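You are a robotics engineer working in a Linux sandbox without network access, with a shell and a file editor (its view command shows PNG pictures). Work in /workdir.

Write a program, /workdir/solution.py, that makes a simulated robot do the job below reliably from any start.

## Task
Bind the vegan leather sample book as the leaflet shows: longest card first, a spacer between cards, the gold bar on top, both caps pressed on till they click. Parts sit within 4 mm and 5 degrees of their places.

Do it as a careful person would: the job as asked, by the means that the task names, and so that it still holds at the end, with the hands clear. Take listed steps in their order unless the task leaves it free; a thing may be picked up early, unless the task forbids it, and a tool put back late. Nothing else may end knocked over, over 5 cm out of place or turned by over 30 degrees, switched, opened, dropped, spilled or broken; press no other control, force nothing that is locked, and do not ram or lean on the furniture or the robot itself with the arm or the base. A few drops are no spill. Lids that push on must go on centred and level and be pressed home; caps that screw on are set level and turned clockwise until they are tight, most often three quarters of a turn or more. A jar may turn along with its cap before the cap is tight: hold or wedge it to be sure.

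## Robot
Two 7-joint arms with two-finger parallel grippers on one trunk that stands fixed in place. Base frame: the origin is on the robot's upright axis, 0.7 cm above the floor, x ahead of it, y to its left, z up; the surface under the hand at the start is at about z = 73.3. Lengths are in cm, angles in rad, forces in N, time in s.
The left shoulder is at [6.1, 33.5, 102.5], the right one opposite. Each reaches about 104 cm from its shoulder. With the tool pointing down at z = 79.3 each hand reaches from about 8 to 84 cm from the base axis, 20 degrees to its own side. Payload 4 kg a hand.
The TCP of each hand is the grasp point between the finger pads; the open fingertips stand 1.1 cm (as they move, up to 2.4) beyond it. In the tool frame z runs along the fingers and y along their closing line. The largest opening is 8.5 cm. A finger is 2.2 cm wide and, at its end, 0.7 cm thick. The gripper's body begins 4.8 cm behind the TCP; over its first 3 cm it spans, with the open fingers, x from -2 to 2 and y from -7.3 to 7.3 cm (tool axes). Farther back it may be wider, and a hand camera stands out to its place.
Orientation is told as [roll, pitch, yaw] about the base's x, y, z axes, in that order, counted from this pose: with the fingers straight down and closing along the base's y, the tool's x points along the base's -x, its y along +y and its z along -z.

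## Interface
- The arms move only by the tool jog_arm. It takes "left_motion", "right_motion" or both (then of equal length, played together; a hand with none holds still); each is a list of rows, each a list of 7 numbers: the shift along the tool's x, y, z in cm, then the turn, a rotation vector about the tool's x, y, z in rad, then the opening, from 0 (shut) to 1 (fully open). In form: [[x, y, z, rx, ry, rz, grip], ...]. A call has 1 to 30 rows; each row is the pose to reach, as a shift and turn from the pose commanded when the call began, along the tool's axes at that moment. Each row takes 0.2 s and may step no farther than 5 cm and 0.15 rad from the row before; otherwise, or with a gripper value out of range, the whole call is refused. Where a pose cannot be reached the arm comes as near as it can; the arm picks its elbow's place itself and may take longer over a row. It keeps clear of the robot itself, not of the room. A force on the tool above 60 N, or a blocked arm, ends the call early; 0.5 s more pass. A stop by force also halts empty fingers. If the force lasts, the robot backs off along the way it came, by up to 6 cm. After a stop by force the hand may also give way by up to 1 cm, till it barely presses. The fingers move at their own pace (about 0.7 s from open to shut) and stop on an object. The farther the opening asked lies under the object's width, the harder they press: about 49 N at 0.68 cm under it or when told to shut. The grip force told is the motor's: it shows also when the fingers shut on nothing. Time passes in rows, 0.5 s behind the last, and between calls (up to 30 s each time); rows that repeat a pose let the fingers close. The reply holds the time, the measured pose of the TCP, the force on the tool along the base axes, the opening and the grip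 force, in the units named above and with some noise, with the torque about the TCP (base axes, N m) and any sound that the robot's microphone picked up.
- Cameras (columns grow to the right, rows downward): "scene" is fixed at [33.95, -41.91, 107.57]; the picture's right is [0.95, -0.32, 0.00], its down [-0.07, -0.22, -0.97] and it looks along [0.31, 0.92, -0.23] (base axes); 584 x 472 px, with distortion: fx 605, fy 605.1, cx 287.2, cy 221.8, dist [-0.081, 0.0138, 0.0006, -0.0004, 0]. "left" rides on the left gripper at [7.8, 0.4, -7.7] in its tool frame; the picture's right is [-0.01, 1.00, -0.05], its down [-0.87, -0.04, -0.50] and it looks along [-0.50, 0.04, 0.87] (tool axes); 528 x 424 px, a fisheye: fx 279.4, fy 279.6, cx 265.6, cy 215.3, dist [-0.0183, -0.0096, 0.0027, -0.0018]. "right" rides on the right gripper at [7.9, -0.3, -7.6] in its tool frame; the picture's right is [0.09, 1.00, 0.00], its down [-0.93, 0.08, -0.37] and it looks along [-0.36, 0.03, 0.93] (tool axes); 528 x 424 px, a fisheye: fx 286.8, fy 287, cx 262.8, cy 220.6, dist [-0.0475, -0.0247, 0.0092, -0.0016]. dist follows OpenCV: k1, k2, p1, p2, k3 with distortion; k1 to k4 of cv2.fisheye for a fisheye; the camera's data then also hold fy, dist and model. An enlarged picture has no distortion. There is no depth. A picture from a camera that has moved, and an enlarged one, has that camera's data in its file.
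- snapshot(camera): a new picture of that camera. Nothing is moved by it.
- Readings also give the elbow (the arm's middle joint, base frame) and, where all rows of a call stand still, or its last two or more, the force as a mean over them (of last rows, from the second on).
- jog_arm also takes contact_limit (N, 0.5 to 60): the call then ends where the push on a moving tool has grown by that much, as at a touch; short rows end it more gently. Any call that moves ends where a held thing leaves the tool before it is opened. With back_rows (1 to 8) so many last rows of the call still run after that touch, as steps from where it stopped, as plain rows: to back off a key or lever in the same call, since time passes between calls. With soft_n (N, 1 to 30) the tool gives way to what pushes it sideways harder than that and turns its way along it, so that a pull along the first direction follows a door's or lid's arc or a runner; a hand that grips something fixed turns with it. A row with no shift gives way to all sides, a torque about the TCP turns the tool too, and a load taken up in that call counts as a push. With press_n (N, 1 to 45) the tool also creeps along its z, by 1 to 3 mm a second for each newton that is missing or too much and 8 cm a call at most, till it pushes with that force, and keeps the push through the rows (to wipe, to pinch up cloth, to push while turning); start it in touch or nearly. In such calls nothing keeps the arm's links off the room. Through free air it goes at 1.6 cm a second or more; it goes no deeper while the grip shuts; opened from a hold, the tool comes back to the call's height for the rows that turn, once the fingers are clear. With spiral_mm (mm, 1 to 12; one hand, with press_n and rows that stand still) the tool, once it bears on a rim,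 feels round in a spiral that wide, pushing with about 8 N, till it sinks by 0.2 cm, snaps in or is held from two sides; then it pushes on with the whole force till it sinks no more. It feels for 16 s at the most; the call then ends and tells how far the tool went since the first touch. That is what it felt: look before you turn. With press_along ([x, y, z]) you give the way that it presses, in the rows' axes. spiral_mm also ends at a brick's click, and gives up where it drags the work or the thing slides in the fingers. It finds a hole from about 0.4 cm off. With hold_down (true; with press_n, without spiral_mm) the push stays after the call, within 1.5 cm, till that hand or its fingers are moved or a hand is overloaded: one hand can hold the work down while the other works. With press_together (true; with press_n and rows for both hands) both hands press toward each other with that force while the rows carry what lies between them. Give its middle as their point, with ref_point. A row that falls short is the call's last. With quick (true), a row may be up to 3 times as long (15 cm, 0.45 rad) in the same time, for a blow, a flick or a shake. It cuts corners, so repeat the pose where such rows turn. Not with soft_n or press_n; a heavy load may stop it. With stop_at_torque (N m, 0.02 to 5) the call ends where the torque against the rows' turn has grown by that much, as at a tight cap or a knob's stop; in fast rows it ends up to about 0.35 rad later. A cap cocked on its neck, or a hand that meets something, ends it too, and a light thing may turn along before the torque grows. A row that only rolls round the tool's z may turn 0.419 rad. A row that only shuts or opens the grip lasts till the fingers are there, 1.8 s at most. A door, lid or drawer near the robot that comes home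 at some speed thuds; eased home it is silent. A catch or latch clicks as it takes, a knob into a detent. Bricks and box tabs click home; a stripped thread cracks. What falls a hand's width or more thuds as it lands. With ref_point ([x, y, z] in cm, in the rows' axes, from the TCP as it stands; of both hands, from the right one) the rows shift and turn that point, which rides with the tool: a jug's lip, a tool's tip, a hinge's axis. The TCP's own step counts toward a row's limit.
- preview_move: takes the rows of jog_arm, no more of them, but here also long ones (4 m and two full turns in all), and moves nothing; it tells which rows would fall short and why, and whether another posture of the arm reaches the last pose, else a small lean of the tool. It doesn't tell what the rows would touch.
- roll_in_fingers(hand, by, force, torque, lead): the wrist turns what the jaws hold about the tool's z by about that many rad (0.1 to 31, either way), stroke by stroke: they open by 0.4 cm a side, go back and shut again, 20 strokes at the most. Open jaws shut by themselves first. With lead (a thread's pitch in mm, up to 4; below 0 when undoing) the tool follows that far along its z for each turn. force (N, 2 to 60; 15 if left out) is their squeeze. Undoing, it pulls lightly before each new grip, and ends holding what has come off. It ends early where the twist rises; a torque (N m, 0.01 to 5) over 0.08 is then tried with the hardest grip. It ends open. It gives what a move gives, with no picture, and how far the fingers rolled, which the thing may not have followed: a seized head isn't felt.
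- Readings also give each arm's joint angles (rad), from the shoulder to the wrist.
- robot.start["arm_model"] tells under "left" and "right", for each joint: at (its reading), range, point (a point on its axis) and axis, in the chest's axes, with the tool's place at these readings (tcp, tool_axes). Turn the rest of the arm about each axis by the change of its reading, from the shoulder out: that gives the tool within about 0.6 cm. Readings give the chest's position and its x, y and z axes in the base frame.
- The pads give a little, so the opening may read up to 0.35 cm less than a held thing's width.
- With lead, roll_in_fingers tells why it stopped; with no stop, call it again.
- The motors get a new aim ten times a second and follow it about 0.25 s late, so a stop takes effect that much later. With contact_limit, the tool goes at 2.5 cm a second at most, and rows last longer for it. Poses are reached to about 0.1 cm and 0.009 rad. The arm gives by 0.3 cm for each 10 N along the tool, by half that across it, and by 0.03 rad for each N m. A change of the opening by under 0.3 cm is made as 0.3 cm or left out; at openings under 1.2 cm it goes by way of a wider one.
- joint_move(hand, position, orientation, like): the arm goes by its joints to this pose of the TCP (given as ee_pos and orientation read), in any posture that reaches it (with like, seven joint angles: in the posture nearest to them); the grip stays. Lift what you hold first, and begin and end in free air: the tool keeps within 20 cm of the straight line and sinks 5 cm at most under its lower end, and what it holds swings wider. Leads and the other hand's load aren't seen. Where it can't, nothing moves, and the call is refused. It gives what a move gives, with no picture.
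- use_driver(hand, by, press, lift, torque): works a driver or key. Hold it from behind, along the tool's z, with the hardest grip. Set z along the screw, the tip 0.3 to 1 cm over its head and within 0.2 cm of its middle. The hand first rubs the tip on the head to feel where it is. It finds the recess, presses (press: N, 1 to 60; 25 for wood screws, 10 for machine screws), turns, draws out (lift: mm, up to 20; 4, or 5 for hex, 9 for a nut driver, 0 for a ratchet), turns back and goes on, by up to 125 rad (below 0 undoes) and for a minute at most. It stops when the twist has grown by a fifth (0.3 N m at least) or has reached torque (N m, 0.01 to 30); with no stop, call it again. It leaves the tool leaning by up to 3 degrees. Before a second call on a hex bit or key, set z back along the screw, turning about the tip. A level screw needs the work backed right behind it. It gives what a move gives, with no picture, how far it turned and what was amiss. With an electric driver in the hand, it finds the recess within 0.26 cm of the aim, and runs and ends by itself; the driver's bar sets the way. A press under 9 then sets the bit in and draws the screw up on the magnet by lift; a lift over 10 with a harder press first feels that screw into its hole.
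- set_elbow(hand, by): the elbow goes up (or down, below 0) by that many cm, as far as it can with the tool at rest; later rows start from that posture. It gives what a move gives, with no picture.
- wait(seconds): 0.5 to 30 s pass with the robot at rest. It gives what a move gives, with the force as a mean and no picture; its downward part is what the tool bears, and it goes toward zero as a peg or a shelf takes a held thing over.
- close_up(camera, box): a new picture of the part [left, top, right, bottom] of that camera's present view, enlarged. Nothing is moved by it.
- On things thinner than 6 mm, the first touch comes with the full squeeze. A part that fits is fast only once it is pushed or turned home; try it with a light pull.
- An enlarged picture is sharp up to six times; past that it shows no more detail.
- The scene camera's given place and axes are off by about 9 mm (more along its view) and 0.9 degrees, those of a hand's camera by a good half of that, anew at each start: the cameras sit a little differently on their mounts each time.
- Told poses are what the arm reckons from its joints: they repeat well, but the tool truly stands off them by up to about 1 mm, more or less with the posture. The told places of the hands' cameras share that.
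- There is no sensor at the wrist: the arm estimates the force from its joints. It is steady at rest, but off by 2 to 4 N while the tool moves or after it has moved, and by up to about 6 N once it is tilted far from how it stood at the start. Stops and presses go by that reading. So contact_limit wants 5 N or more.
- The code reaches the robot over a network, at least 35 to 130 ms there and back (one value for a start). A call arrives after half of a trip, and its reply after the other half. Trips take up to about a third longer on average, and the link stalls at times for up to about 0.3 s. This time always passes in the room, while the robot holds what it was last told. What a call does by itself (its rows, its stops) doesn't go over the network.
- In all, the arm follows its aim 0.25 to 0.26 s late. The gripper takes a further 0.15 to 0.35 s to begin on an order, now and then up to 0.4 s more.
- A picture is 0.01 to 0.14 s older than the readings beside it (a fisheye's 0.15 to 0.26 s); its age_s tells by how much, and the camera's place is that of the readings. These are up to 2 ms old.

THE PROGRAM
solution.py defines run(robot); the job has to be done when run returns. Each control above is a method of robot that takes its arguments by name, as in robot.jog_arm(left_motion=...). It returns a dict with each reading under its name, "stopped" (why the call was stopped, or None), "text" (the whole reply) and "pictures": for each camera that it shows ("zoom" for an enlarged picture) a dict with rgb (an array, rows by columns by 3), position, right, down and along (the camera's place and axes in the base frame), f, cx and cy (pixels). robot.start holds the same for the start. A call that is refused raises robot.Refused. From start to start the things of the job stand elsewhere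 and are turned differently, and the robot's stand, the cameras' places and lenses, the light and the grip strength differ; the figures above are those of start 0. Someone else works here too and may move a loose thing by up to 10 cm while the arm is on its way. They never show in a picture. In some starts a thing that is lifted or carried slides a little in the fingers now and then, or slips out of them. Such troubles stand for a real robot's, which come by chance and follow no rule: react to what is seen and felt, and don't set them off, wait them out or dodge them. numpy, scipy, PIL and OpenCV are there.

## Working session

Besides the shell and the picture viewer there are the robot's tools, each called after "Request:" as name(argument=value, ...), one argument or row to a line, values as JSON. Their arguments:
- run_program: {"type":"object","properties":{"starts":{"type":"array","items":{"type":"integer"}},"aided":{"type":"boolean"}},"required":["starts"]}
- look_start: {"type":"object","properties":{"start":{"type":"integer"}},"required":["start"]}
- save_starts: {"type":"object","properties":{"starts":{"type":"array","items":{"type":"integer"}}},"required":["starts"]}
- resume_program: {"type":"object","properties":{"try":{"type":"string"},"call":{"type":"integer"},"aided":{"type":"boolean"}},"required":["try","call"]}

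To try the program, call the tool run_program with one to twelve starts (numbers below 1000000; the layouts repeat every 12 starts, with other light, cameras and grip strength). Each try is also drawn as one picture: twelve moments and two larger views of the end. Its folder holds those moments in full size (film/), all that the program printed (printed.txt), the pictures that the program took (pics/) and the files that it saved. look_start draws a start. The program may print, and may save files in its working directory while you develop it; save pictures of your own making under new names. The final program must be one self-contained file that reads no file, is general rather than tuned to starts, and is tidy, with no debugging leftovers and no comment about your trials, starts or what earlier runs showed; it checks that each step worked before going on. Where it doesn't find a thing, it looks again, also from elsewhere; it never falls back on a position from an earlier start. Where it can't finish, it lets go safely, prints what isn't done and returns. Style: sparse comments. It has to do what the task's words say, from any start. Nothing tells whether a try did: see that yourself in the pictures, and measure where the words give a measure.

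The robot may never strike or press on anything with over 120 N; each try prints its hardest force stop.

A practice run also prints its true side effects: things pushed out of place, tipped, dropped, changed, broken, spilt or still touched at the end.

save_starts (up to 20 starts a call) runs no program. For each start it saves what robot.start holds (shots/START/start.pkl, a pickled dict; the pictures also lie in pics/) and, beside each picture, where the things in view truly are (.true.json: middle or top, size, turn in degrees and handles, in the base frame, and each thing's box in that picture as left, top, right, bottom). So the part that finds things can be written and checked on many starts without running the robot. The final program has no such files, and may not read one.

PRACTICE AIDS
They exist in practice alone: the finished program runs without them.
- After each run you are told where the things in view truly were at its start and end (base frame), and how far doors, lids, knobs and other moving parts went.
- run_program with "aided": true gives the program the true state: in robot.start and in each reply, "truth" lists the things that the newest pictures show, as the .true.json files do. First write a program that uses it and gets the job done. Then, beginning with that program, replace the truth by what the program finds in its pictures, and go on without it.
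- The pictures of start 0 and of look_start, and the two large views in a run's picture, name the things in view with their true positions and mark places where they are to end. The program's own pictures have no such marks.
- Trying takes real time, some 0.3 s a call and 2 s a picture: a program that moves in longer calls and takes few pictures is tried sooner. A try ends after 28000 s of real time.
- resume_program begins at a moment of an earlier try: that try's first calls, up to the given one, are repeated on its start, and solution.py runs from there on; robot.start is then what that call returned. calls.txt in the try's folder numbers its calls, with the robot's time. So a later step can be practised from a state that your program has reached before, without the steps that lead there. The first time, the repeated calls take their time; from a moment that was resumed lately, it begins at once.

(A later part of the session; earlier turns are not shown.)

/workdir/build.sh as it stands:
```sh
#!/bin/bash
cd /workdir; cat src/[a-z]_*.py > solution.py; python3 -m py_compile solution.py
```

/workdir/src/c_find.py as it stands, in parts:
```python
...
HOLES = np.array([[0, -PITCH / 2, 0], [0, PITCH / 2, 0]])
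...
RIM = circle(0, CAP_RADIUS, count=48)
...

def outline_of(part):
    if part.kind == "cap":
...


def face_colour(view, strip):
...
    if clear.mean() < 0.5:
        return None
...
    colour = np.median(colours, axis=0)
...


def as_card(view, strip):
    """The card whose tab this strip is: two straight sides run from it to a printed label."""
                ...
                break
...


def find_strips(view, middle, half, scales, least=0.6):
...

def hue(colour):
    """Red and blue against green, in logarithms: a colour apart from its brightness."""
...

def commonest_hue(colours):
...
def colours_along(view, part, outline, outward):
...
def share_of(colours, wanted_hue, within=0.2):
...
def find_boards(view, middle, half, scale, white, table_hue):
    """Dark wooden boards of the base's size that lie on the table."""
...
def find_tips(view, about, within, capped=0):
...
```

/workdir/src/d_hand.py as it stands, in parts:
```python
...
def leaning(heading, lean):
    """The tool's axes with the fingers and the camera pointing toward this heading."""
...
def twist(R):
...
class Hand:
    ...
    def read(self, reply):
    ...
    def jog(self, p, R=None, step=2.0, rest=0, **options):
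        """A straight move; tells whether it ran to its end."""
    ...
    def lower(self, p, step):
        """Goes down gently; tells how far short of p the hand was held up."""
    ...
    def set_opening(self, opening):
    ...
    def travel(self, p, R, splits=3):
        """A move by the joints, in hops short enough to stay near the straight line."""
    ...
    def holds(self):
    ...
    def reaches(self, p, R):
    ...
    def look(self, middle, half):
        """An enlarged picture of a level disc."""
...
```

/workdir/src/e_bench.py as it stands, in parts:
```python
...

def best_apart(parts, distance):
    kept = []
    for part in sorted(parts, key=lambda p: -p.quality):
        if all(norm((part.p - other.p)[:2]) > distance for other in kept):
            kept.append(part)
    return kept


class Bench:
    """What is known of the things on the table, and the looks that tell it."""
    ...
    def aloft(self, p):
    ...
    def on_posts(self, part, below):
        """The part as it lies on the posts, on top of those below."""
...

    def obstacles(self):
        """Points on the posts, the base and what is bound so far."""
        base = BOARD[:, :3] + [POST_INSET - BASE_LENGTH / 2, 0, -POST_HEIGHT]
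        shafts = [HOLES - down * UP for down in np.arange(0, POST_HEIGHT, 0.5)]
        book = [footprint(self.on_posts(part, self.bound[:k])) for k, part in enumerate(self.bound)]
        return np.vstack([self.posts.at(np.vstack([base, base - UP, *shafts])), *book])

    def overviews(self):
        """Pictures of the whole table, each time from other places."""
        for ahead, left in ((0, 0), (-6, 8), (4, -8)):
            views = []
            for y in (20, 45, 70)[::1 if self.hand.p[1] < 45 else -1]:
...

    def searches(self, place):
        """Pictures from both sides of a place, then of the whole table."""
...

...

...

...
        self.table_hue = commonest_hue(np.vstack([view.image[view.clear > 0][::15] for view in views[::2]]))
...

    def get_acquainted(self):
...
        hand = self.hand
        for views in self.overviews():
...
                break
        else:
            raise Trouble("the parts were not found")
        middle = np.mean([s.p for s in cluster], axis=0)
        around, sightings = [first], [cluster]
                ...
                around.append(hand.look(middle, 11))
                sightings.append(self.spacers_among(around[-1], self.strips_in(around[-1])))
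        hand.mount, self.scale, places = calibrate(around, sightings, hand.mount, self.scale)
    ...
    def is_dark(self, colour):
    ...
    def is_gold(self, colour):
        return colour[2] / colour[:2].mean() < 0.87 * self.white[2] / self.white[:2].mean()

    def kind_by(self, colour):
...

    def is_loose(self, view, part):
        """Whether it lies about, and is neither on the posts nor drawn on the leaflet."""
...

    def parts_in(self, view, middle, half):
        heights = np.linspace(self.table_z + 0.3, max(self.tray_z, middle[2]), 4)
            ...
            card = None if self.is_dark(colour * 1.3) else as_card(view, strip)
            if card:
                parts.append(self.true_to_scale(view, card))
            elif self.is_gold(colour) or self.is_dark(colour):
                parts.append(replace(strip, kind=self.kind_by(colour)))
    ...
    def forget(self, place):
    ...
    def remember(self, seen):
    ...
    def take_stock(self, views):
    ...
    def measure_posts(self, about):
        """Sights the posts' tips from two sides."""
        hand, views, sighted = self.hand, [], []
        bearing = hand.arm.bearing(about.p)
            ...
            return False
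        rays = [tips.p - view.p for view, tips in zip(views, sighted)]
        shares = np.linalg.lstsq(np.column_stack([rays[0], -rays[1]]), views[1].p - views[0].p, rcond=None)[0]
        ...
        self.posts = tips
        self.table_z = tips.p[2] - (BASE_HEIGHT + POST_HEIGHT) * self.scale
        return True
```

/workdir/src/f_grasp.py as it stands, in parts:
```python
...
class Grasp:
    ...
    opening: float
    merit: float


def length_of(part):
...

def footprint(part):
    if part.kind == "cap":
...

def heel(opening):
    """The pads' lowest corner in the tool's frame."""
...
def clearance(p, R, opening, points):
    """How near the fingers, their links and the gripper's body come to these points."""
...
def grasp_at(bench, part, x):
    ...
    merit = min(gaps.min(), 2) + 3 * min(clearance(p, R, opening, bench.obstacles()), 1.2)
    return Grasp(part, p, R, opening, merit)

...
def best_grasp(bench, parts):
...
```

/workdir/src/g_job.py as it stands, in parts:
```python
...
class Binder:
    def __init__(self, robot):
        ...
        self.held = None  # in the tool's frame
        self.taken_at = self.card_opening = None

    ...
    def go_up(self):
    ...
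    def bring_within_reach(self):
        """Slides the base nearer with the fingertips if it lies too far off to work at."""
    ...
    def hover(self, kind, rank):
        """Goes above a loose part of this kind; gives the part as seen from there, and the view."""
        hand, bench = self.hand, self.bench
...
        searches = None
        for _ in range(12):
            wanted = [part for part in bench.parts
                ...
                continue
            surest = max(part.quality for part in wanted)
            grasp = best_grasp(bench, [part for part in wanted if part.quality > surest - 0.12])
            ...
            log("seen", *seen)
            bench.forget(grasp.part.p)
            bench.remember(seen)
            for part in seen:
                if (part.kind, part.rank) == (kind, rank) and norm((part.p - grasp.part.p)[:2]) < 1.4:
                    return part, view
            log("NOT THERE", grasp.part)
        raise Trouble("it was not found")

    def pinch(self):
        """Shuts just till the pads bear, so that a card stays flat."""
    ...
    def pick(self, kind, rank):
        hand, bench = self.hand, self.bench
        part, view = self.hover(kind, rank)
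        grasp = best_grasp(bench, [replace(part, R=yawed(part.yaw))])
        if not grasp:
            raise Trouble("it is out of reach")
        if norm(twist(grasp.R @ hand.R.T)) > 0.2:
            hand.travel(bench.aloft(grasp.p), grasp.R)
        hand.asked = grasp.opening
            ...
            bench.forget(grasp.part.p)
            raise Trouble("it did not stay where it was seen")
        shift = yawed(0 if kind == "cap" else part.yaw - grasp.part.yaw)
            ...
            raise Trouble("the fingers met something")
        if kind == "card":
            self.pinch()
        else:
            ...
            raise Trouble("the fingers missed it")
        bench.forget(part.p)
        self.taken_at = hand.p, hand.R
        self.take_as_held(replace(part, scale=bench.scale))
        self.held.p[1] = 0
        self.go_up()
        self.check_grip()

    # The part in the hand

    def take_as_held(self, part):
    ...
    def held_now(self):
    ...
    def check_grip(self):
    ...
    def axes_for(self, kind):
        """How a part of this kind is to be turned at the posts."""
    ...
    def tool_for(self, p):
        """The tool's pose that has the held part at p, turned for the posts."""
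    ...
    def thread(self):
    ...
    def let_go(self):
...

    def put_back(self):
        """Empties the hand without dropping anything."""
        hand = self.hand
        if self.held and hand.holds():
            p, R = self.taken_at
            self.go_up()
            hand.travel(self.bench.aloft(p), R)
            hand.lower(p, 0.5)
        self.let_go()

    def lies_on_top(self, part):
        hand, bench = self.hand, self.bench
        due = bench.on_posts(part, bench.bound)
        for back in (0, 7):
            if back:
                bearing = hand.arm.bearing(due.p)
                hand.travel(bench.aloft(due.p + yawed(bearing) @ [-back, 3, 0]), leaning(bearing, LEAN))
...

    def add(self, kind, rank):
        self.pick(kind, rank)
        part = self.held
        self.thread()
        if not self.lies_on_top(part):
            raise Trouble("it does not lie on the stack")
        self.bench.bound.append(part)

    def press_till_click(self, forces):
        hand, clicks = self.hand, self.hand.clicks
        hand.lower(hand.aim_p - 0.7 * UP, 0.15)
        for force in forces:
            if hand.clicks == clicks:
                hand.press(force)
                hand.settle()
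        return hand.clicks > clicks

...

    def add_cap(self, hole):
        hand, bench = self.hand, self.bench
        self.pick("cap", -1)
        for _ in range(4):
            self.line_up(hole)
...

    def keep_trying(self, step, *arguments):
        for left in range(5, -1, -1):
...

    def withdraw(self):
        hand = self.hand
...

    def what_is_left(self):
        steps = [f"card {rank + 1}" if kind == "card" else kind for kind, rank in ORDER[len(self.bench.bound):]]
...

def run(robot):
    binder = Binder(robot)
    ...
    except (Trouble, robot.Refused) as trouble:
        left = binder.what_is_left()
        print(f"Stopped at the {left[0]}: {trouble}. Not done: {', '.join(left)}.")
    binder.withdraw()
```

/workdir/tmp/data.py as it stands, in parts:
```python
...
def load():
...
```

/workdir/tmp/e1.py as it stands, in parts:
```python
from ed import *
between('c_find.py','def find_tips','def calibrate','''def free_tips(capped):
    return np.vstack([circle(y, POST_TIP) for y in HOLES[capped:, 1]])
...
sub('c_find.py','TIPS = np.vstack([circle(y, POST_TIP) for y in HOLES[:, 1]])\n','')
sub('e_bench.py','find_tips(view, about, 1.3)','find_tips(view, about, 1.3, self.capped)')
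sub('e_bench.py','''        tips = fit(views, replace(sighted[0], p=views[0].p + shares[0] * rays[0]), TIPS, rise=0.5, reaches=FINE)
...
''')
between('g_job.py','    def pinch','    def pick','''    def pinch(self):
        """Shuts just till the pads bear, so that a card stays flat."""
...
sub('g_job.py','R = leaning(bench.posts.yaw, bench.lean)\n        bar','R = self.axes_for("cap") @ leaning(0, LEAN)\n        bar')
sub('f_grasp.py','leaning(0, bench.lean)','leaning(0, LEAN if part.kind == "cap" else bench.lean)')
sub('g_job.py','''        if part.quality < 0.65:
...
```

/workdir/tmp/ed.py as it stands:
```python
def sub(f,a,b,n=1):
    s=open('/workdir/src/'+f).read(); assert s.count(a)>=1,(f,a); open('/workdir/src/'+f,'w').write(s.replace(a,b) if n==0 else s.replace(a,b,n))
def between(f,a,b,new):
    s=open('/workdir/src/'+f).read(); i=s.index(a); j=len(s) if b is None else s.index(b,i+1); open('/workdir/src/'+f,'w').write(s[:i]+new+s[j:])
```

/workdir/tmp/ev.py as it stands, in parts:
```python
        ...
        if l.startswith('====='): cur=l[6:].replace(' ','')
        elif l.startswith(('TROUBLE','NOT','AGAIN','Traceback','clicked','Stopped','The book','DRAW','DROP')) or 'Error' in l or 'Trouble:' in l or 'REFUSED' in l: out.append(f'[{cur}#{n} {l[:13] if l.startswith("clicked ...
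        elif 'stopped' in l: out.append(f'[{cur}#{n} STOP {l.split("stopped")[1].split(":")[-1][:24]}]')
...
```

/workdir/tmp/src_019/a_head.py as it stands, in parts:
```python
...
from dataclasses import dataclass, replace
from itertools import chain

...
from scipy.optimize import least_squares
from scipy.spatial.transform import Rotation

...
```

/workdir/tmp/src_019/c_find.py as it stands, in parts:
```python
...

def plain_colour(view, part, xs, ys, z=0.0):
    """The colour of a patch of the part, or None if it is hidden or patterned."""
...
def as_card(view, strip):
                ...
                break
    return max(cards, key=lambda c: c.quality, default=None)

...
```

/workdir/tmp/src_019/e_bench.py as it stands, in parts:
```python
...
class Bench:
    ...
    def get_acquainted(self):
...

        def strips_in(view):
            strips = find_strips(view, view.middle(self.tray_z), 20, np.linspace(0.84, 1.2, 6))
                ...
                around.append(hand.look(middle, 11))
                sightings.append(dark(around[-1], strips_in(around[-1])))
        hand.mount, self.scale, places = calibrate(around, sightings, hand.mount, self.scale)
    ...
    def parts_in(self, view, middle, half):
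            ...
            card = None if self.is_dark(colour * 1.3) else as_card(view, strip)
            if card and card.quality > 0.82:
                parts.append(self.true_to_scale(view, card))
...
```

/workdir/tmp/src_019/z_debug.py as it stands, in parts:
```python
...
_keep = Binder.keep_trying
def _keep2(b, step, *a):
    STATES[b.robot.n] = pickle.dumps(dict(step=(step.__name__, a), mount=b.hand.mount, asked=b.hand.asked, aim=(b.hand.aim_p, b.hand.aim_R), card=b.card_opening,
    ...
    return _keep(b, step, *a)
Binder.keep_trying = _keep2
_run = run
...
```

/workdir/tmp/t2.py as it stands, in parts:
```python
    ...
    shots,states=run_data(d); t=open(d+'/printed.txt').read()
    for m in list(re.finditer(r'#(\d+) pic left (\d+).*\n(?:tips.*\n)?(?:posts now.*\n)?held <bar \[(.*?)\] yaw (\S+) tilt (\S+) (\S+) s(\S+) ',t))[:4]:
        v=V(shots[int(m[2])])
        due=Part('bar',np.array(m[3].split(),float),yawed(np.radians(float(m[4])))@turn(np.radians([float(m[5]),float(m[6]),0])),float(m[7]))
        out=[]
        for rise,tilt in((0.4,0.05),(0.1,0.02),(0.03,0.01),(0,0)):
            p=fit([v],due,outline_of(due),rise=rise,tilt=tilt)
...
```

```bash
cd /workdir/tmp && cat > e2.py <<'E'
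from ed import *
between('c_find.py','def plain_colour','def as_card','''def face_colour(view, strip):
    """The colour between the holes, or None if that is hidden or patterned."""
    colours, clear = view.patch(strip, np.linspace(-0.7, 0.7, 9), np.linspace(-1.1, 1.1, 12))
    if clear.mean() < 0.5:
        return None
    x, y = np.nonzero(clear)
    shading, colours = np.column_stack([x ** 0, x, y, x * y, x * x, y * y]), colours[clear]
    pattern = colours - shading @ np.linalg.lstsq(shading, colours, rcond=None)[0]
    colour = np.median(colours, axis=0)
    return colour if np.percentile(abs(pattern).max(1), 90) < 0.15 * (colour.max() + 40) else None


''')
between('e_bench.py','        def strips_in(view):','        middle = np.mean([s.p for s in cluster]','''        for views in self.overviews():
            first, cluster = self.learn_colours(views)
            if len(cluster) > 2:
                break
        else:
            raise Trouble("the parts were not found")
''')
sub('e_bench.py','''    def get_acquainted(self):
        """Looks over the table, then at the thickest cluster of strips from all sides."""
        hand = self.hand

''','''    def strips_in(self, view):
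        return find_strips(view, view.middle(self.tray_z), 20, np.linspace(0.84, 1.2, 6))

    def spacers_among(self, view, strips):
        return [s for s in strips if s.quality > 0.85 and self.is_dark(face_colour(view, s))]

    def learn_colours(self, views):
        """Takes white from the cards' tabs; gives the thickest cluster of spacers, with its view."""
        seen = [(view, self.strips_in(view)) for view in views]
        tabs = [face_colour(view, s) for view, strips in seen for s in strips if as_card(view, s)]
        if len(tabs) < 3:
            return None, []
        self.white = np.median(sorted(tabs, key=lambda c: -c[2])[:7], axis=0)
        self.table_hue = commonest_hue(np.vstack([view.image[view.clear > 0][::15] for view in views[::2]]))
        clusters = [(view, self.spacers_among(view, [t for t in strips if norm(t.p - s.p) < 12.5]))
                    for view, strips in seen for s in strips]
        return max(clusters, key=lambda c: len(c[1]))

    def get_acquainted(self):
        """Looks over the table, then at the spacers from all sides to calibrate the camera."""
        hand = self.hand
''')
sub('e_bench.py','dark(around[-1], strips_in(around[-1]))','self.spacers_among(around[-1], self.strips_in(around[-1]))')
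sub('c_find.py','    return max(cards, key=lambda c: c.quality, default=None)','    return max((c for c in cards if c.quality > 0.82), key=lambda c: c.quality, default=None)')
sub('e_bench.py','if card and card.quality > 0.82:','if card:')
sub('g_job.py','''        searches = None
''','''        if hand.opening < 5:
            hand.set_opening(6.5)
        searches = None
''')
E
python3 e2.py; cat > reg1.py <<'E'
from v import *
import re,collections
from multiprocessing import Pool
def one(d):
    shots,states=run_data(d); t=open(d+'/printed.txt').read()
    m=re.search(r'cal \[(.*?)\] ([\d.]+)',t); mount=np.array(m[1].split(),float); scale=float(m[2])
    views=[V(s,np.zeros(6)) for s in shots[:6]]
    b=Bench(None); _,cl=b.learn_colours(views)
    for v in views: v.set_mount(mount)
    b.scale=scale; old=None
    if states:
        o,_=bench_of(states[min(states)]); b.table_z,b.tray_z,b.posts,old=o.table_z,o.tray_z,o.posts,o.white.round()
    else:
        b.tray_z={'63':76.14,'67':75.65}[d[-2:]]; b.table_z=b.tray_z-2*scale; b.posts=Part('p',np.zeros(3)+[0,0,81],np.eye(3),1)
    z=b.table_z+1.8*scale
    boards=best_apart([x for v in views for x in find_boards(v,v.middle(z),26,scale,b.white,b.table_hue)],2)
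    b.take_stock(views)
    c=collections.Counter(p.kind for p in b.parts)
    return '%s %s %s cl%d boards %s %s %s caps %s'%(d[-2:],b.white.round(),old,len(cl),[round(float(x.quality),2) for x in boards[:2]],''.join(str(r) for r in sorted(p.rank for p in b.parts if p.kind=='card')),[c['spacer'],c['bar']],[(*p.p[:2].round().astype(int).tolist(),round(float(p.quality),2)) for p in b.parts if p.kind=='cap'])
if __name__=='__main__':
    for l in Pool(2).map(one,sorted(d for r in sys.argv[1:] for d in glob.glob('/workdir/runs/%s_*'%r))): print(l)
E
OMP_NUM_THREADS=1 python3 reg1.py 019 021
```

```text
52 [211. 185. 161.] [205. 177. 155.] cl7 boards [0.96, 0.39] 01234567 [7, 1] caps [(71, 48, 0.94), (74, 31, 0.94), (74, -1, 0.65)]
53 [245. 252. 254.] [244. 250. 222.] cl6 boards [0.82, 0.37] 01234567 [7, 2] caps [(74, 37, 0.92), (83, 52, 0.91)]
54 [204. 196. 167.] [200. 188. 156.] cl7 boards [0.99, 0.41] 01234567 [7, 1] caps [(71, 34, 0.9), (76, 50, 0.9)]
55 [225. 232. 212.] [220. 219. 191.] cl7 boards [0.99, 0.26] 01234567 [7, 1] caps [(63, 53, 0.92), (66, 42, 0.91)]
56 [232. 228. 217.] [227. 220. 205.] cl7 boards [0.99, 0.33] 01234567 [7, 1] caps [(61, 54, 0.91), (61, 47, 0.89)]
57 [255. 255. 226.] [255. 246. 199.] cl6 boards [1.0, 0.49] 01234567 [7, 3] caps [(66, 40, 0.96), (71, 61, 0.93)]
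59 [226. 228. 193.] [210. 204. 161.] cl7 boards [0.98, 0.44] 01234567 [7, 1] caps [(71, 38, 0.93), (71, 56, 0.93)]
60 [206. 188. 152.] [207. 183. 146.] cl4 boards [0.99, 0.37] 01234567 [7, 1] caps [(80, 24, 0.93), (76, 44, 0.93)]
61 [239. 233. 206.] [235. 222. 190.] cl7 boards [0.97, 0.42] 01234567 [7, 1] caps [(75, 31, 0.91), (81, 51, 0.89)]
62 [205. 212. 184.] [201. 208. 168.] cl7 boards [0.98, 0.35] 01234567 [7, 1] caps [(66, 40, 0.92), (72, 57, 0.91)]
63 [241. 236. 218.] None cl7 boards [0.99, 0.38] 01234567 [7, 1] caps [(63, 63, 0.94), (65, 45, 0.92)]
64 [214. 190. 156.] [207. 182. 149.] cl7 boards [0.97, 0.38] 01234567 [7, 1] caps [(74, 31, 0.91), (71, 48, 0.89)]
65 [222. 205. 191.] [221. 203. 189.] cl6 boards [0.87, 0.37] 01234567 [7, 2] caps [(74, 37, 0.91), (83, 52, 0.88)]
66 [211. 200. 177.] [206. 195. 140.] cl7 boards [0.92, 0.4] 01234567 [7, 1] caps [(70, 34, 0.95), (76, 50, 0.94)]
67 [234. 228. 206.] None cl6 boards [0.99, 0.44] 01234567 [7, 1] caps [(66, 42, 0.93), (63, 53, 0.9)]
68 [211. 206. 169.] [187. 178. 144.] cl6 boards [0.99, 0.33] 01234567 [7, 1] caps [(61, 47, 0.91), (60, 54, 0.89)]
69 [208. 188. 163.] [208. 188. 162.] cl7 boards [0.94, 0.42] 01234567 [7, 2] caps [(66, 40, 0.9), (71, 61, 0.89)]
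70 [201. 201. 156.] [169. 166. 111.] cl7 boards [0.97, 0.42] 01234567 [7, 1] caps [(66, 61, 0.94), (64, 47, 0.92), (52, 2, 0.71)]
71 [242. 235. 203.] [233. 224. 193.] cl7 boards [0.99, 0.42] 01234567 [7, 1] caps [(71, 56, 0.89), (71, 38, 0.88)]
72 [221. 198. 163.] [221. 198. 163.] cl7 boards [0.99, 0.47] 01234567 [7, 1] caps [(80, 24, 0.9), (76, 44, 0.89)]
```

```bash
cd /workdir/tmp && cat > reg2.py <<'E'
from v import *
import re,collections
from multiprocessing import Pool
def P(m,k):
    return Part(m[k],np.array(m[k+2].split(),float),yawed(np.radians(float(m[k+3])))@turn(np.radians([float(m[k+4]),float(m[k+5]),0])),float(m[k+6]),1,int(m[k+1] or -1))
PAT=r'<([a-z]+)(\d?) \[(.*?)\] yaw (\S+) tilt (\S+) (\S+) s(\S+) q\S+>'
def one(d):
    shots,states=run_data(d); t=open(d+'/printed.txt').read()
    if not states: return ''
    b,_=bench_of(states[min(states)]); tz=b.tray_z; b.tray_z=75.8
    b.learn_colours([V(s,np.zeros(6)) for s in shots[:6]]); b.tray_z=tz
    D=collections.defaultdict(list)
    def add(k,c): D[k].append((c.mean()/b.white.mean(),c[2]/c[:2].mean()/(b.white[2]/b.white[:2].mean())))
    for m in re.finditer(r'pic left (\d+).*\nplaced <.*?> '+PAT,t):
        p=P(m,2)
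        if p.quality: add('P'+p.kind,V(shots[int(m[1])]).colour(p,np.linspace(-0.7,0.7,8),np.linspace(-2.5,2.5,24)))
    for m in re.finditer(r'pic left (\d+).*\n(?:paper.*\n)*seen.*\n(?:  #.*\n)+close '+PAT,t):
        p=P(m,2)
        if p.kind!='cap':
            c=face_colour(V(shots[int(m[1])]),p)
            if c is None: print(d,'none',m[1])
            else: add('H'+p.kind,c)
    return d[-2:]+' '+' '.join('%s b%.2f-%.2f g%.2f-%.2f'%(k[:2],*np.array([np.min(D[k],0),np.max(D[k],0)]).T.ravel()) if len(D[k])>1 else '%s b%.2f g%.2f'%(k[:2],*D[k][0]) for k in sorted(D))
if __name__=='__main__':
    for l in Pool(2).map(one,sorted(d for r in sys.argv[1:] for d in glob.glob('/workdir/runs/%s_*'%r))): print(l.replace('0.','.'))
E
OMP_NUM_THREADS=1 python3 reg2.py 019 021; grep -h "stock <bar" ../runs/019_start5[37]/printed.txt ../runs/021_start6[59]/printed.txt
```

```text
52 Hb b.72 g.33 Hc b.85-1.03 g.92-1.01 Hs b.33-.37 g1.08-1.10 Pb b.63 g.31 Pc b.75-.88 g.91-.95 Ps b.26-.39 g1.00-1.04
53 Hb b.65 g.46 Hc b.84-.97 g.92-1.04 Hs b.28-.34 g1.04-1.05 Pb b.90 g.75 Pc b.87-.98 g.98-1.02 Ps b.29-.38 g1.06-1.09
54 Hb b.72 g.42 Hc b.88-1.05 g.96-1.03 Hs b.23-.39 g1.08-1.16 Pb b.75 g.44 Pc b.78-.88 g.96-.99 Ps b.23-.31 g1.07-1.13
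55 Hb b.50 g.30 Hc b.85-1.03 g.87-.98 Hs b.20-.25 g.90-.94 Pb b.51 g.33 Pc b.80-.97 g.88-.91 Ps b.24-.31 g.96-.98
56 Hb b.49 g.37 Hc b.84-1.11 g.94-1.01 Hs b.23-.27 g.98-1.01 Pb b.54 g.40 Pc b.77-.97 g.88-.99 Ps b.24-.31 g.98-1.00
57 Hb b.78-.79 g.39-.41 Hc b.84-1.00 g.84-1.00 Hs b.34-.39 g.98-1.00 Pb b.64 g.33 Pc b.82-.95 g.86-.91 Ps b.29-.37 g.93-.95
59 Hb b.71 g.46 Hc b.85-1.03 g.94-1.01 Hs b.28-.33 g1.07-1.10 Pb b.87 g.56 Pc b.81-.94 g.96-.99 Ps b.25-.41 g1.04-1.13
60 Hb b.66-.70 g.37-.37 Hc b.90-1.04 g.95-1.03 Hs b.26-.30 g1.10-1.13 Pb b.79 g.42 Pc b.80-.91 g.98-1.02 Ps b.24-.33 g1.11-1.14
61 Hb b.77 g.45 Hc b.91-1.05 g.94-1.01 Hs b.25-.30 g1.01-1.03 Pb b.62 g.44 Pc b.81-.97 g.93-.96 Ps b.23-.30 g.99-1.01
62 Hb b.71 g.39 Hc b.88-1.05 g.93-1.02 Hs b.33-.35 g1.05-1.06 Pb b.74 g.42 Pc b.82-.98 g.94-.98 Ps b.27-.33 g1.04-1.05

64 Hb b.62 g.42 Hc b.81-1.10 g.94-1.02 Hs b.27-.30 g1.07-1.11 Pb b.53 g.38 Pc b.70-.84 g.94-.97 Ps b.21-.28 g.99-1.02
65 Hb b.82 g.49 Hc b.84-1.05 g.97-1.01 Hs b.25-.31 g1.05-1.07 Pb b.83 g.50 Pc b.85-.96 g.96-.99 Ps b.27-.34 g1.06-1.08
66 Hc b.87-1.13 g.93-1.01 Hs b.20-.31 g1.03-1.15 Pc b.78-.94 g.91-.96 Ps b.14-.20 g.84-.88

68 Hb b.49 g.43 Hc b.79-1.02 g.95-.99 Hs b.16-.26 g.99-1.07 Pb b.46 g.44 Pc b.68-.84 g.93-.97 Ps b.19-.27 g1.05-1.09
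69 Hb b.73 g.41 Hc b.84-1.04 g.96-1.04 Hs b.33-.37 g1.17-1.18 Pb b.79 g.42 Pc b.86-1.07 g.97-1.01 Ps b.24-.36 g1.11-1.16
70 Hb b.71 g.35 Hc b.73-1.02 g.92-1.01 Hs b.25-.34 g1.05-1.10 Pb b.39 g.27 Pc b.73-.86 g.88-.96 Ps b.18-.25 g.94-.96
71 Hb b.57 g.46 Hc b.84-1.01 g.95-1.02 Hs b.26-.32 g1.05-1.06 Pb b.60 g.47 Pc b.79-.93 g.96-.99 Ps b.19-.25 g.99-1.01
72 Hb b.57 g.38 Hc b.85-1.09 g.93-1.00 Hs b.20-.26 g.99-1.07 Pb b.36 g.30 Pc b.74-.88 g.93-.97 Ps b.18-.24 g.94-.98
stock <bar [61.91 39.1  75.82] yaw 96.2 tilt 0.1 -0.1 s1.049 q1.00>
stock <bar [93.06 29.51 76.51] yaw 100.7 tilt -0.1 -0.1 s1.049 q0.77>
stock <bar [93.56 28.1  75.67] yaw 72.4 tilt -0.5 -0.0 s1.049 q0.74>
stock <bar [93.06 29.51 76.51] yaw 100.7 tilt -0.1 -0.1 s1.049 q0.77>
stock <bar [93.56 28.1  75.67] yaw 72.4 tilt -0.5 -0.0 s1.049 q0.74>
stock <bar [94.3  27.78 74.96] yaw 71.1 tilt 0.0 -0.0 s1.049 q0.75>
stock <bar [93.1  29.54 76.48] yaw 100.8 tilt -0.2 -0.0 s1.049 q0.74>
stock <bar [94.3  27.78 74.96] yaw 71.1 tilt 0.0 -0.0 s1.049 q0.75>
stock <bar [94.14 29.2  75.22] yaw 89.9 tilt 0.3 -0.1 s1.049 q0.74>
stock <bar [94.3  27.78 74.96] yaw 71.1 tilt 0.0 -0.0 s1.049 q0.75>
stock <bar [94.14 29.2  75.22] yaw 89.9 tilt 0.3 -0.1 s1.049 q0.74>
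stock <bar [93.78 30.63 74.88] yaw 111.1 tilt -0.3 -0.0 s1.049 q0.71>
stock <bar [94.3  27.78 74.96] yaw 71.1 tilt 0.0 -0.0 s1.049 q0.75>
stock <bar [94.14 29.2  75.22] yaw 89.9 tilt 0.3 -0.1 s1.049 q0.74>
stock <bar [93.78 30.63 74.88] yaw 111.1 tilt -0.3 -0.0 s1.049 q0.71>
stock <bar [93.01 29.5  76.62] yaw 100.8 tilt -0.2 -0.1 s1.049 q0.77>
stock <bar [93.96 27.87 75.01] yaw 72.1 tilt -0.2 0.0 s1.049 q0.71>
stock <bar [93.96 27.87 75.01] yaw 72.1 tilt -0.2 0.0 s1.049 q0.71>
stock <bar [93.08 29.18 76.48] yaw 91.2 tilt 0.4 -0.0 s1.049 q0.82>
stock <bar [93.96 27.87 75.01] yaw 72.1 tilt -0.2 0.0 s1.049 q0.71>
stock <bar [93.08 29.18 76.48] yaw 91.2 tilt 0.4 -0.0 s1.049 q0.82>
stock <bar [93.82 30.66 74.8 ] yaw 111.1 tilt -0.2 -0.0 s1.049 q0.70>
stock <bar [93.96 27.87 75.01] yaw 72.1 tilt -0.2 0.0 s1.049 q0.71>
stock <bar [93.08 29.18 76.48] yaw 91.2 tilt 0.4 -0.0 s1.049 q0.82>
stock <bar [93.82 30.66 74.8 ] yaw 111.1 tilt -0.2 -0.0 s1.049 q0.70>
stock <bar [94.32 27.76 74.94] yaw 70.9 tilt 0.1 -0.0 s1.049 q0.74>
stock <bar [93.11 29.54 76.42] yaw 100.7 tilt -0.1 -0.1 s1.049 q0.74>
stock <bar [94.32 27.76 74.94] yaw 70.9 tilt 0.1 -0.0 s1.049 q0.74>
stock <bar [93.12 29.17 76.42] yaw 91.0 tilt 0.4 -0.0 s1.049 q0.80>
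stock <bar [94.32 27.76 74.94] yaw 70.9 tilt 0.1 -0.0 s1.049 q0.74>
stock <bar [93.12 29.17 76.42] yaw 91.0 tilt 0.4 -0.0 s1.049 q0.80>
stock <bar [93.84 30.69 74.76] yaw 111.1 tilt -0.2 -0.0 s1.049 q0.70>
stock <bar [94.32 27.76 74.94] yaw 70.9 tilt 0.1 -0.0 s1.049 q0.74>
stock <bar [93.12 29.17 76.42] yaw 91.0 tilt 0.4 -0.0 s1.049 q0.80>
stock <bar [93.84 30.69 74.76] yaw 111.1 tilt -0.2 -0.0 s1.049 q0.70>
stock <bar [94.12 27.76 74.68] yaw 72.3 tilt 0.1 0.1 s1.049 q0.74>
stock <bar [93.25 29.61 76.26] yaw 100.6 tilt -0.1 -0.0 s1.049 q0.71>
stock <bar [94.12 27.76 74.68] yaw 72.3 tilt 0.1 0.1 s1.049 q0.74>
stock <bar [94.19 29.23 75.17] yaw 89.7 tilt 0.1 0.0 s1.049 q0.71>
stock <bar [93.79 30.6  74.87] yaw 111.2 tilt -0.2 -0.0 s1.049 q0.71>
stock <bar [93.44 28.56 75.75] yaw 79.6 tilt 0.3 0.0 s1.049 q0.67>
stock <bar [93.79 30.6  74.87] yaw 111.2 tilt -0.2 -0.0 s1.049 q0.71>
stock <bar [93.44 28.56 75.75] yaw 79.6 tilt 0.3 0.0 s1.049 q0.67>
stock <bar [94.41 29.95 74.46] yaw 98.8 tilt -0.1 -0.1 s1.049 q0.70>
stock <bar [93.95 27.88 75.05] yaw 72.1 tilt -0.2 0.0 s1.049 q0.69>
stock <bar [94.27 29.21 75.04] yaw 89.9 tilt 0.0 -0.0 s1.049 q0.73>
stock <bar [93.74 30.57 74.98] yaw 111.1 tilt -0.3 -0.0 s1.049 q0.75>
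stock <bar [93.34 28.6  75.88] yaw 79.8 tilt 0.2 0.0 s1.049 q0.72>
stock <bar [48.76 43.56 75.49] yaw 81.7 tilt 0.3 -0.0 s0.956 q1.00>
stock <bar [48.99 43.72 75.62] yaw 81.9 tilt -0.1 0.3 s0.956 q1.00>
stock <bar [61.8  39.03 75.41] yaw 95.8 tilt 0.2 0.0 s1.055 q1.00>
stock <bar [48.75 43.55 75.34] yaw 81.5 tilt 0.3 -0.0 s0.952 q1.00>
```

```bash
cd /workdir/tmp && cat > e3.py <<'E'
from ed import *
sub('a_head.py','from itertools import chain','from itertools import chain, product')
sub('e_bench.py','''        return colour[2] / colour[:2].mean() < 0.87 * self.white[2] / self.white[:2].mean()
''','''        colour = colour / self.white
        return colour[2] / colour[:2].mean() < 0.55 + 0.28 * colour.mean()
''')
sub('e_bench.py','''            elif self.is_gold(colour) or self.is_dark(colour):''','''            elif strip.quality > 0.85 and self.kind_by(colour) != "card":''')
sub('c_find.py','def hue(colour):','''def aslant(view, part, normal, scale):
    """The part with this normal and scale whose holes are seen in the same places."""
    rays = part.at(HOLES) - view.p
    rays /= -(rays @ normal)[:, None]
    holes = view.p + rays * PITCH * scale / norm(rays[1] - rays[0])
    y = (holes[1] - holes[0]) / (PITCH * scale)
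    return replace(part, p=holes.mean(0), R=np.column_stack([np.cross(y, normal), y, normal]), scale=scale)


def find_fallen(views, like, middle, half, may_be):
    """Parts like this one that lie at any height and slant; may_be sifts the first guesses."""
    outline = outline_of(like)
    head = outline[outline[:, 0] > -4]
    yaws = np.radians(np.arange(0, 360 if like.kind == "card" else 180, 6))
    found = []
    for view in views:
        guesses = Plan(view, middle, half, 7).find(like.kind, head, like.scale * 1.065 ** np.arange(-5, 5), yaws, 0.4)
        for guess in [guess for guess in guesses if may_be(view, guess)][:3]:
            tries = [fit([view], aslant(view, guess, guess.R @ turn([x, y, 0]) @ UP, like.scale), head, 2, 0.15)
                     for x, y in product((0, -0.45, 0.45), repeat=2)]
            for part in sorted(tries, key=lambda part: -part.quality)[:4]:
                part = fit(views, replace(part, rank=like.rank), head, 2, 0.3, reaches=(0.5, 0.3, 0.15))
                found.append(fit(views, part, outline, 2, 0.3))
    log("fallen", *best_apart(found, 1.4))
    return best_apart([part for part in found if part.quality > 0.7], 1.4)


def hue(colour):''')
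between('e_bench.py','def best_apart','class Bench','')
sub('c_find.py','def outline_of','''def best_apart(parts, distance):
    kept = []
    for part in sorted(parts, key=lambda p: -p.quality):
        if all(norm((part.p - other.p)[:2]) > distance for other in kept):
            kept.append(part)
    return kept


def outline_of''')
between('e_bench.py','    def obstacles','    def overviews','''    def obstacles(self):
        """Points on the posts, the base and what is bound so far."""
        base = lattice(POST_INSET - BASE_LENGTH, POST_INSET, BASE_WIDTH / 2) - POST_HEIGHT * UP
        shafts = [HOLES - down * UP for down in np.arange(-0.7 * bool(self.capped), POST_HEIGHT, 0.5)]
        book = [footprint(self.on_posts(part, self.bound[:k])) for k, part in enumerate(self.bound)]
        return np.vstack([self.posts.at(np.vstack([base, base - UP, *shafts])), *book])

    def surfaces(self):
        return np.vstack([self.obstacles(), *map(footprint, self.parts)])

''')
sub('e_bench.py','    def strips_in(self, view):','''    def side_views(self, place, half):
        hand = self.hand
        bearing = hand.arm.bearing(place)
        for back, side in ((6, -4), (6, 4), (12, 0)):
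            p, R = place + yawed(bearing) @ [-back, side, ALOFT], leaning(bearing, LEAN)
            p = self.aloft(p) if self.posts else p
            if hand.reaches(p, R):
                hand.travel(p, R)
                yield hand.look(place, half)

    def strips_in(self, view):''')
between('e_bench.py','        hand, views, sighted = self.hand, [], []','        rays = [tips.p','''        sightings = ((view, find_tips(view, about, 1.3, self.capped)) for view in self.side_views(about.p, 3.5))
        sightings = list(islice(((view, tips) for view, tips in sightings if tips), 2))
        if len(sightings) < 2:
            return False
        views, sighted = zip(*sightings)
''')
sub('a_head.py','chain, product','chain, islice, product')
sub('e_bench.py','''        self.table_z = tips.p[2] - (BASE_HEIGHT + POST_HEIGHT) * self.scale
        return True
''','''        self.table_z = tips.p[2] - (BASE_HEIGHT + POST_HEIGHT) * self.scale
        return True

    def find_stray(self, views, kind, rank):
        """A part that is in none of the known places, measured from two sides."""
        def may_be(view, guess):
            colour = view.colour(guess, np.linspace(-0.5, 0.5, 5), np.linspace(-1, 1, 9))
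            known = any(norm(view.slid_to(part.p, guess.p[2]) - guess.p) < 0.6 for part in self.parts)
            return self.kind_by(colour) == kind and not known and not self.is_on_paper(view, guess)

        like = Part(kind, UP, np.eye(3), self.scale, rank=rank)
        guesses = [guess for view in views for guess in find_fallen([view], like, view.middle(self.tray_z), 20, may_be)]
        for guess in best_apart(guesses, 2)[:2]:
            pair = self.views_of(footprint(guess).mean(0), 5, length_of(guess) / 2 + 4)
            for part in find_fallen(pair, like, guess.p, 6, may_be) if len(pair) == 2 else []:
                if part.p[2] > self.table_z - 0.5:
                    return part
        return None

    def lies_ready(self, part):
        """Whether it lies level, with no other part and not the base close under it."""
        under = self.surfaces()
        gaps = cKDTree(under[under[:, 2] > part.p[2] - 1.2, :2].reshape(-1, 2)).query(footprint(part)[:, :2])[0]
        return part.R[2, 2] > np.cos(0.06) and gaps.min() > 0.3
''')
sub('a_head.py','from scipy.spatial.transform','from scipy.spatial import cKDTree\nfrom scipy.spatial.transform')
between('e_bench.py','    def searches','    def side_views','''    def views_of(self, place, aside, half):
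        """Pictures of a place from both sides, from higher up the wider they are."""
        bearing, views = self.hand.arm.bearing(place), []
        for side in (-aside, aside):
            p = self.aloft(place) + yawed(bearing) @ [-7, side, max(half - 12, 0)]
            R = leaning(bearing, LEAN)
            if self.hand.reaches(p, R):
                self.hand.travel(p, R)
                views.append(self.hand.look(place, half))
        return views

    def searches(self, place):
        """Pictures about a place, then of the whole table."""
        yield self.views_of(np.append(place[:2], self.tray_z), 9, 19)
        yield from self.overviews()

''')
between('e_bench.py','    def is_loose','    def parts_in','''    def is_on_paper(self, view, part):
        around = colours_along(view, part, RIM, 4)
        light = around[around.mean(1) > 0.6 * self.white.mean()]
        return share_of(light, hue(self.white), 0.1) * len(light) > 0.3 * len(around)

    def is_loose(self, view, part):
        """Whether it lies about, and is neither on the posts nor drawn on the leaflet."""
        axes = self.posts.at(HOLES) if part.kind == "cap" else [self.posts.p]
        seen_at = view.slid_to(part.p, self.posts.p[2]) if part.kind == "cap" else part.p
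        bound = any(norm((seen_at - axis)[:2]) < 0.6 for axis in axes)
        return not bound and not self.is_on_paper(view, part) and part.p[2] > self.table_z - 0.8

''')
between('f_grasp.py','def footprint','def heel','''def lattice(x0, x1, half):
    xs, ys = (np.linspace(a, b, int((b - a) / 0.35) + 2) for a, b in ((x0, x1), (-half, half)))
    return np.array([(x, y, 0) for x in xs for y in ys])


def footprint(part):
    """Points all over the part's upper face."""
    if part.kind == "cap":
        return part.at(RIM[:, :3])
    points = lattice(STRIP / 2 - length_of(part), STRIP / 2, WIDTH / 2)
    points[:, 2] = LEATHER * (points[:, 0] < LEATHER_START)
    return part.at(points)


''')
open('/workdir/src/f_grasp.py','a').write('''

def holds_on(part):
    """Where a fallen part can be held: the middle between the pads, their heading and the width there."""
    if part.kind == "card":
        middle = (STRIP - length_of(part)) / 2
        return [([middle + x, 0], 0, WIDTH, abs(x)) for x in np.arange(-5, 5.1, 1.25) if abs(x) < 0.5 - middle]
    return [([0, 0], 0, WIDTH, 2)] + [([0, y], np.pi / 2, STRIP, abs(y)) for y in (-2.2, -1.1, 0, 1.1, 2.2)]


def rescue_grasp(bench, part, home, tried):
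    """A grasp of a fallen part with the tool's pose that lays it on its home, unlike those tried."""
    surfaces, options = bench.surfaces(), []
    surfaces = surfaces[np.linalg.norm(surfaces - part.p, axis=1) < 25]
    for (xy, heading, width, off_centre), flip, lean, deeper, room in product(
            holds_on(part), (0, np.pi), (-0.25, 0, 0.25, LEAN), (-0.05, 0.25), (0.5, 1.0)):
        width *= part.scale
        R = part.R @ leaning(heading + flip, lean)
        tips = part.at([*xy, 0.95 * abs(np.sin(lean)) - THICK[part.kind] - deeper])
        p = tips - R[:, 2] * finger_reach(width)
        free = min(clearance(p, R, opening, surfaces) for opening in (width - 0.2, width + room))
        again = sum(norm(p - old.p) < 1 and abs(R[:, 1] @ old.R[:, 1]) > 0.9 for old in tried)
        merit = ((free > 0.02) * 3 + min(free, 0.4) + 2 * deeper + 0.5 * room - 4 * abs(R[2, 1])
                 - 0.15 * off_centre - abs(lean) - 2 * again)
        if R[2, 2] < -0.6 and R[2, 0] > -0.45:
            options.append(Grasp(part, p, R, width + room, merit, width))
    ways = [home] if part.kind == "card" else [home, home.reversed()]
    for grasp, way in product(sorted(options, key=lambda grasp: -grasp.merit), ways):
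        shift = way.R @ part.R.T
        down = way.p + shift @ (grasp.p - part.p), shift @ grasp.R
        if all(bench.hand.reaches(q, R) for p, R in ((grasp.p, grasp.R), down) for q in (bench.aloft(p), p)):
            return grasp, down
    raise Trouble("it fell out of reach")
''')
sub('f_grasp.py','    merit: float\n','    merit: float\n    width: float\n')
sub('f_grasp.py','return Grasp(part, p, R, opening, merit)','return Grasp(part, p, R, opening, merit, width)')
between('g_job.py','        searches = None\n','            surest =','''        for _ in range(6):
            wanted = [part for part in bench.parts
                      if (part.kind, part.rank) == (kind, rank) and best_grasp(bench, [part])]
            if not wanted:
                break
''')
sub('g_job.py','''                    return part, view
            log("NOT THERE", grasp.part)
        raise Trouble("it was not found")
''','''                    bench.forget(part.p)
                    return part, view
            log("NOT THERE", grasp.part)
        raise Trouble("it was not found")
''')
between('g_job.py','        part, view = self.hover(kind, rank)','        if norm(twist(grasp.R @ hand.R.T)) > 0.2','''        part, view = self.hover(kind, rank)
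        self.homes.setdefault((kind, rank), replace(part, R=yawed(part.yaw)))
        grasp = best_grasp(bench, [replace(part, R=yawed(part.yaw))])
        if not grasp or not bench.lies_ready(part):
            raise Trouble("it cannot be taken as it lies")
''')
sub('g_job.py','            bench.forget(grasp.part.p)\n            raise Trouble("it did not stay','            raise Trouble("it did not stay')
between('g_job.py','        if kind == "card":\n            self.pinch()','    # The part in the hand','''        self.lay_down_at = hand.p, hand.R
        self.take(replace(part, scale=bench.scale), grasp.width)
        self.held.p[1] = 0

    def take(self, part, width):
        hand = self.hand
        if part.kind == "card":
            self.pinch()
        else:
            hand.set_opening(0 if part.kind == "cap" else width - 0.3)
        if not hand.holds() or abs(hand.opening - width) > 0.3:
            raise Trouble("the fingers missed it")
        self.take_as_held(part)
        self.go_up()
        self.check_grip()

    def retrieve(self, kind, rank, place):
        """Seeks a part that has gone astray, and lays it back on its home if it lies badly."""
        hand, bench = self.hand, self.bench
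        if hand.opening < 5:
            hand.set_opening(6.5)
        for views in bench.searches(place):
            if kind == "cap":
                bench.take_stock(views)
                if any(part.kind == "cap" for part in bench.parts):
                    return
                continue
            part = bench.find_stray(views, kind, rank)
            if part:
                break
        else:
            raise Trouble("it was not found")
        log("STRAY", part); side(self, part.p, 9)
        home = self.homes.get((kind, rank))
        if not home or bench.lies_ready(part) and not any(norm(part.p - old.p) < 1 for old in self.strays):
            self.strays.append(part)
            bench.remember([part])
            return
        grasp, self.lay_down_at = rescue_grasp(bench, part, home, self.tried)
        log("rescue", grasp.merit, grasp.opening, np.degrees(twist(part.R.T @ grasp.R @ FINGERS_DOWN)), part.R.T @ (grasp.p - part.p))
        self.tried.append(grasp)
        before = grasp.p + 1.5 * part.R[:, 2]
        hand.travel(bench.aloft(before), grasp.R)
        hand.set_opening(grasp.opening)
        if hand.lower(before, 0.5) > 0.5 or hand.lower(grasp.p, 0.2) > 0.7:
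            raise Trouble("the fingers met something")
        self.take(part, grasp.width)
        self.put_back()

''')
sub('g_job.py','self.taken_at = self.card_opening = None','self.lay_down_at = self.card_opening = None\n        self.homes, self.strays, self.tried = {}, [], []')
between('g_job.py','    def put_back','    def lies_on_top','''    def put_back(self):
        """Empties the hand without dropping anything; tells whether it held a part."""
        hand = self.hand
        self.go_up() if self.held else self.let_go()
        if self.held and hand.holds():
            p, R = self.lay_down_at
            hand.travel(self.bench.aloft(p), R)
        if self.held and hand.holds():
            hand.lower(p, 0.5)
            self.bench.remember([self.held_now()])
            self.let_go()
            return True
        self.held = None
        return False

''')
between('g_job.py','    def add(self','    def press_till_click','''    def add(self, kind, rank):
        self.pick(kind, rank)
        part = self.held
        if kind == "cap":
            return self.press_on(HOLES[self.bench.capped])
        try:
            self.thread()
        except Trouble:
            if self.hand.holds() or norm((self.held_now().p - self.bench.posts.p)[:2]) > 1:
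                raise
            self.let_go()
        if not self.lies_on_top(part):
            raise Trouble("it does not lie on the stack")
        self.bench.bound.append(part)

''')
sub('g_job.py','''    def add_cap(self, hole):
        hand, bench = self.hand, self.bench
        self.pick("cap", -1)
''','''    def press_on(self, hole):
        hand, bench = self.hand, self.bench
''')
between('g_job.py','    def keep_trying','    def withdraw','''    def keep_trying(self, kind, rank):
        lost_at = None
        for left in range(7, -1, -1):
            try:
                if lost_at is not None:
                    self.retrieve(kind, rank, lost_at)
                return self.add(kind, rank)
            except Trouble as trouble:
                log("TROUBLE", trouble)
                lost_at = None if self.put_back() else self.hand.p
                if not left:
                    raise
                self.bring_within_reach()

    def steps_left(self):
        return ORDER[len(self.bench.bound):] + [("cap", -1)] * (2 - self.bench.capped)

    def bind(self):
        for kind, rank in self.steps_left():
            log("=====", kind, len(self.bench.bound) // 2)
            self.keep_trying(kind, rank)

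''')
between('g_job.py','    def what_is_left','def run(robot)','\n')
sub('g_job.py','        left = binder.what_is_left()\n','        left = [f"card {rank + 1}" if kind == "card" else kind for kind, rank in binder.steps_left()]\n')
between('z_debug.py','def _keep2','Binder.keep_trying = ','''def _keep2(b, *a):
    STATES[b.robot.n] = pickle.dumps(dict(step=a, mount=b.hand.mount, asked=b.hand.asked, aim=(b.hand.aim_p, b.hand.aim_R), card=b.card_opening, homes={k: vars(v) for k, v in b.homes.items()},
        bench={k: ([vars(p) for p in v] if isinstance(v, list) else vars(v) if isinstance(v, Part) else v) for k, v in vars(b.bench).items() if k != "hand"}))
    return (_keep if len(a) == 2 else _retr)(b, *a)
_retr = Binder.retrieve
Binder.retrieve = _keep2
DROPS = 0.55
_line_up = Binder.line_up
def _line_up2(b, spot):
    hand, bench = b.hand, b.bench
    if not hasattr(b, "rng"):
        b.rng = np.random.default_rng(int(abs(hand.mount[3]) * 1e7)); b.first = b.rng.integers(0, 12); b.done = set()
    n = len(bench.bound)
    if n >= b.first and n not in b.done and b.held.kind != "cap" and (b.done.add(n) or b.rng.random() < DROPS):
        f = b.rng.uniform(0.05, 1.3)
        back = max(((hand.lens_p - b.held.p) @ b.held.R)[0] + 3.5, 3.0) * (1 if f < 1.15 else b.rng.random())
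        p, R = b.tool_for(bench.posts.at(spot) - back * b.axes_for(b.held.kind)[:, 0]); p = bench.aloft(p)
        p0, R0 = hand.p, hand.R
        at = lambda t: (p0 + t * (p - p0), turn(t * twist(R @ R0.T)) @ R0)
        t = min(f, 1)
        if hand.reaches(*at(t)):
            hand.travel(*at(t))
            asked = hand.asked; hand.asked = hand.opening + 0.5
            hand.jog(at(min(1, t + 5 / norm(p - p0)))[0], step=2.0, rest=2)
            hand.set_opening(asked)
            log("DROP", f)
            b.check_grip()
    return _line_up(b, spot)
Binder.line_up = _line_up2
''')
E
python3 e3.py && cd .. && ./build.sh && sed -i "s/'DRAW','DROP')/'DRAW','DROP','STRAY')/" tmp/ev.py && cat > tmp/t7.py <<'E'
from v import *
import re,types
d='/workdir/runs/019_start60'
shots,states=run_data(d); t=open(d+'/printed.txt').read()
b,_=bench_of(states[sorted(states)[15]]); b.parts=[p for p in b.parts if p.kind!='bar']
b.hand=Hand(types.SimpleNamespace(start=pickle.loads(pickle.load(open(d+'/start.pkl','rb')))))
ks=[int(k) for c,k in re.findall(r'#(\d+) pic left (\d+)',t) if int(c)>522][:2]
views=[V(shots[k]) for k in ks]
import v as M; M.log=say
b.views_of=lambda *a:views
t0=time.time(); p=b.find_stray(views,'bar',-1); say(p,time.time()-t0,b.table_z,b.lies_ready(p))
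home=[q for q in bench_of(states[min(states)])[0].parts if q.kind=='bar'][0]
t0=time.time(); g,down=rescue_grasp(b,p,home,[]); say(g.p,g.merit,g.opening,down[0],time.time()-t0)
b0=bench_of(states[min(states)])[0]; b0.hand=b.hand
for q in list(b0.parts):
    b0.forget(q.p); print(b0.lies_ready(q),end=' '); b0.remember([q])
t0=time.time(); best_grasp(b,[q for q in b.parts if q.kind=='cap']); print(time.time()-t0)
E
cd tmp; python3 t7.py | cut -c1-330
```

```text
fallen <bar [68.12 30.43 73.88] yaw 53.7 tilt 0.1 7.6 s0.983 q1.00> <bar [71.38 41.85 82.02] yaw 114.1 tilt 32.3 -3.3 s0.983 q0.81> <bar [67.12 39.24 85.86] yaw 19.5 tilt -34.2 6.9 s0.983 q0.80> <bar [75.28 51.18 72.6 ] yaw 95.1 tilt 21.3 -14.5 s0.983 q0.78> <bar [69.76 53.52 72.53] yaw 103.1 tilt 26.6 -10.7 s0.983 q0.75> <bar [
fallen <bar [68.11 30.06 73.06] yaw 54.4 tilt -3.8 -4.3 s0.983 q1.00> <bar [73.75  8.58 71.36] yaw 87.4 tilt -14.8 -42.2 s0.983 q0.80> <bar [74.68  6.16 69.41] yaw 107.5 tilt -31.9 -6.7 s0.983 q0.78> <bar [75.86  2.6  66.08] yaw 97.5 tilt -24.5 -7.7 s0.983 q0.75> <bar [67.65 24.11 86.73] yaw 64.0 tilt 7.9 9.0 s0.983 q0.62> <bar 
fallen <bar [68.07 30.4  74.03] yaw 53.6 tilt 0.5 8.6 s0.983 q0.97>
<bar [68.07 30.4  74.03] yaw 53.6 tilt 0.5 8.6 s0.983 q0.97> 1.862 73.237 False
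[68.175 30.529 75.095] 4.067 6.503 [61.642 29.456 76.592] 0.352
True True True True True True True True True True True True True True True True True True 0.11171317100524902
```

```bash
cd /workdir/tmp && cat > e4.py <<'E'
from ed import *
sub('e_bench.py','''                if part.p[2] > self.table_z - 0.5:
                    return part
''','''                if part.p[2] > self.table_z - 0.5 and part.quality > 0.78:
                    roll = np.arctan2(part.R[2, 0], part.R[2, 2])
                    unsure = kind != "card" and abs(roll) < 0.22
                    return replace(part, R=part.R @ turn([0, roll * unsure, 0]))
''')
E
python3 e4.py && cd .. && ./build.sh && python3 -c "
from solution import *
R=yawed(1)@turn([0.3,0,0])@turn([0,0.2,0]); r=np.arctan2(R[2,0],R[2,2]); print((R@turn([0,r,0]))[2])"
```

```text
[-0.     0.296  0.955]
```

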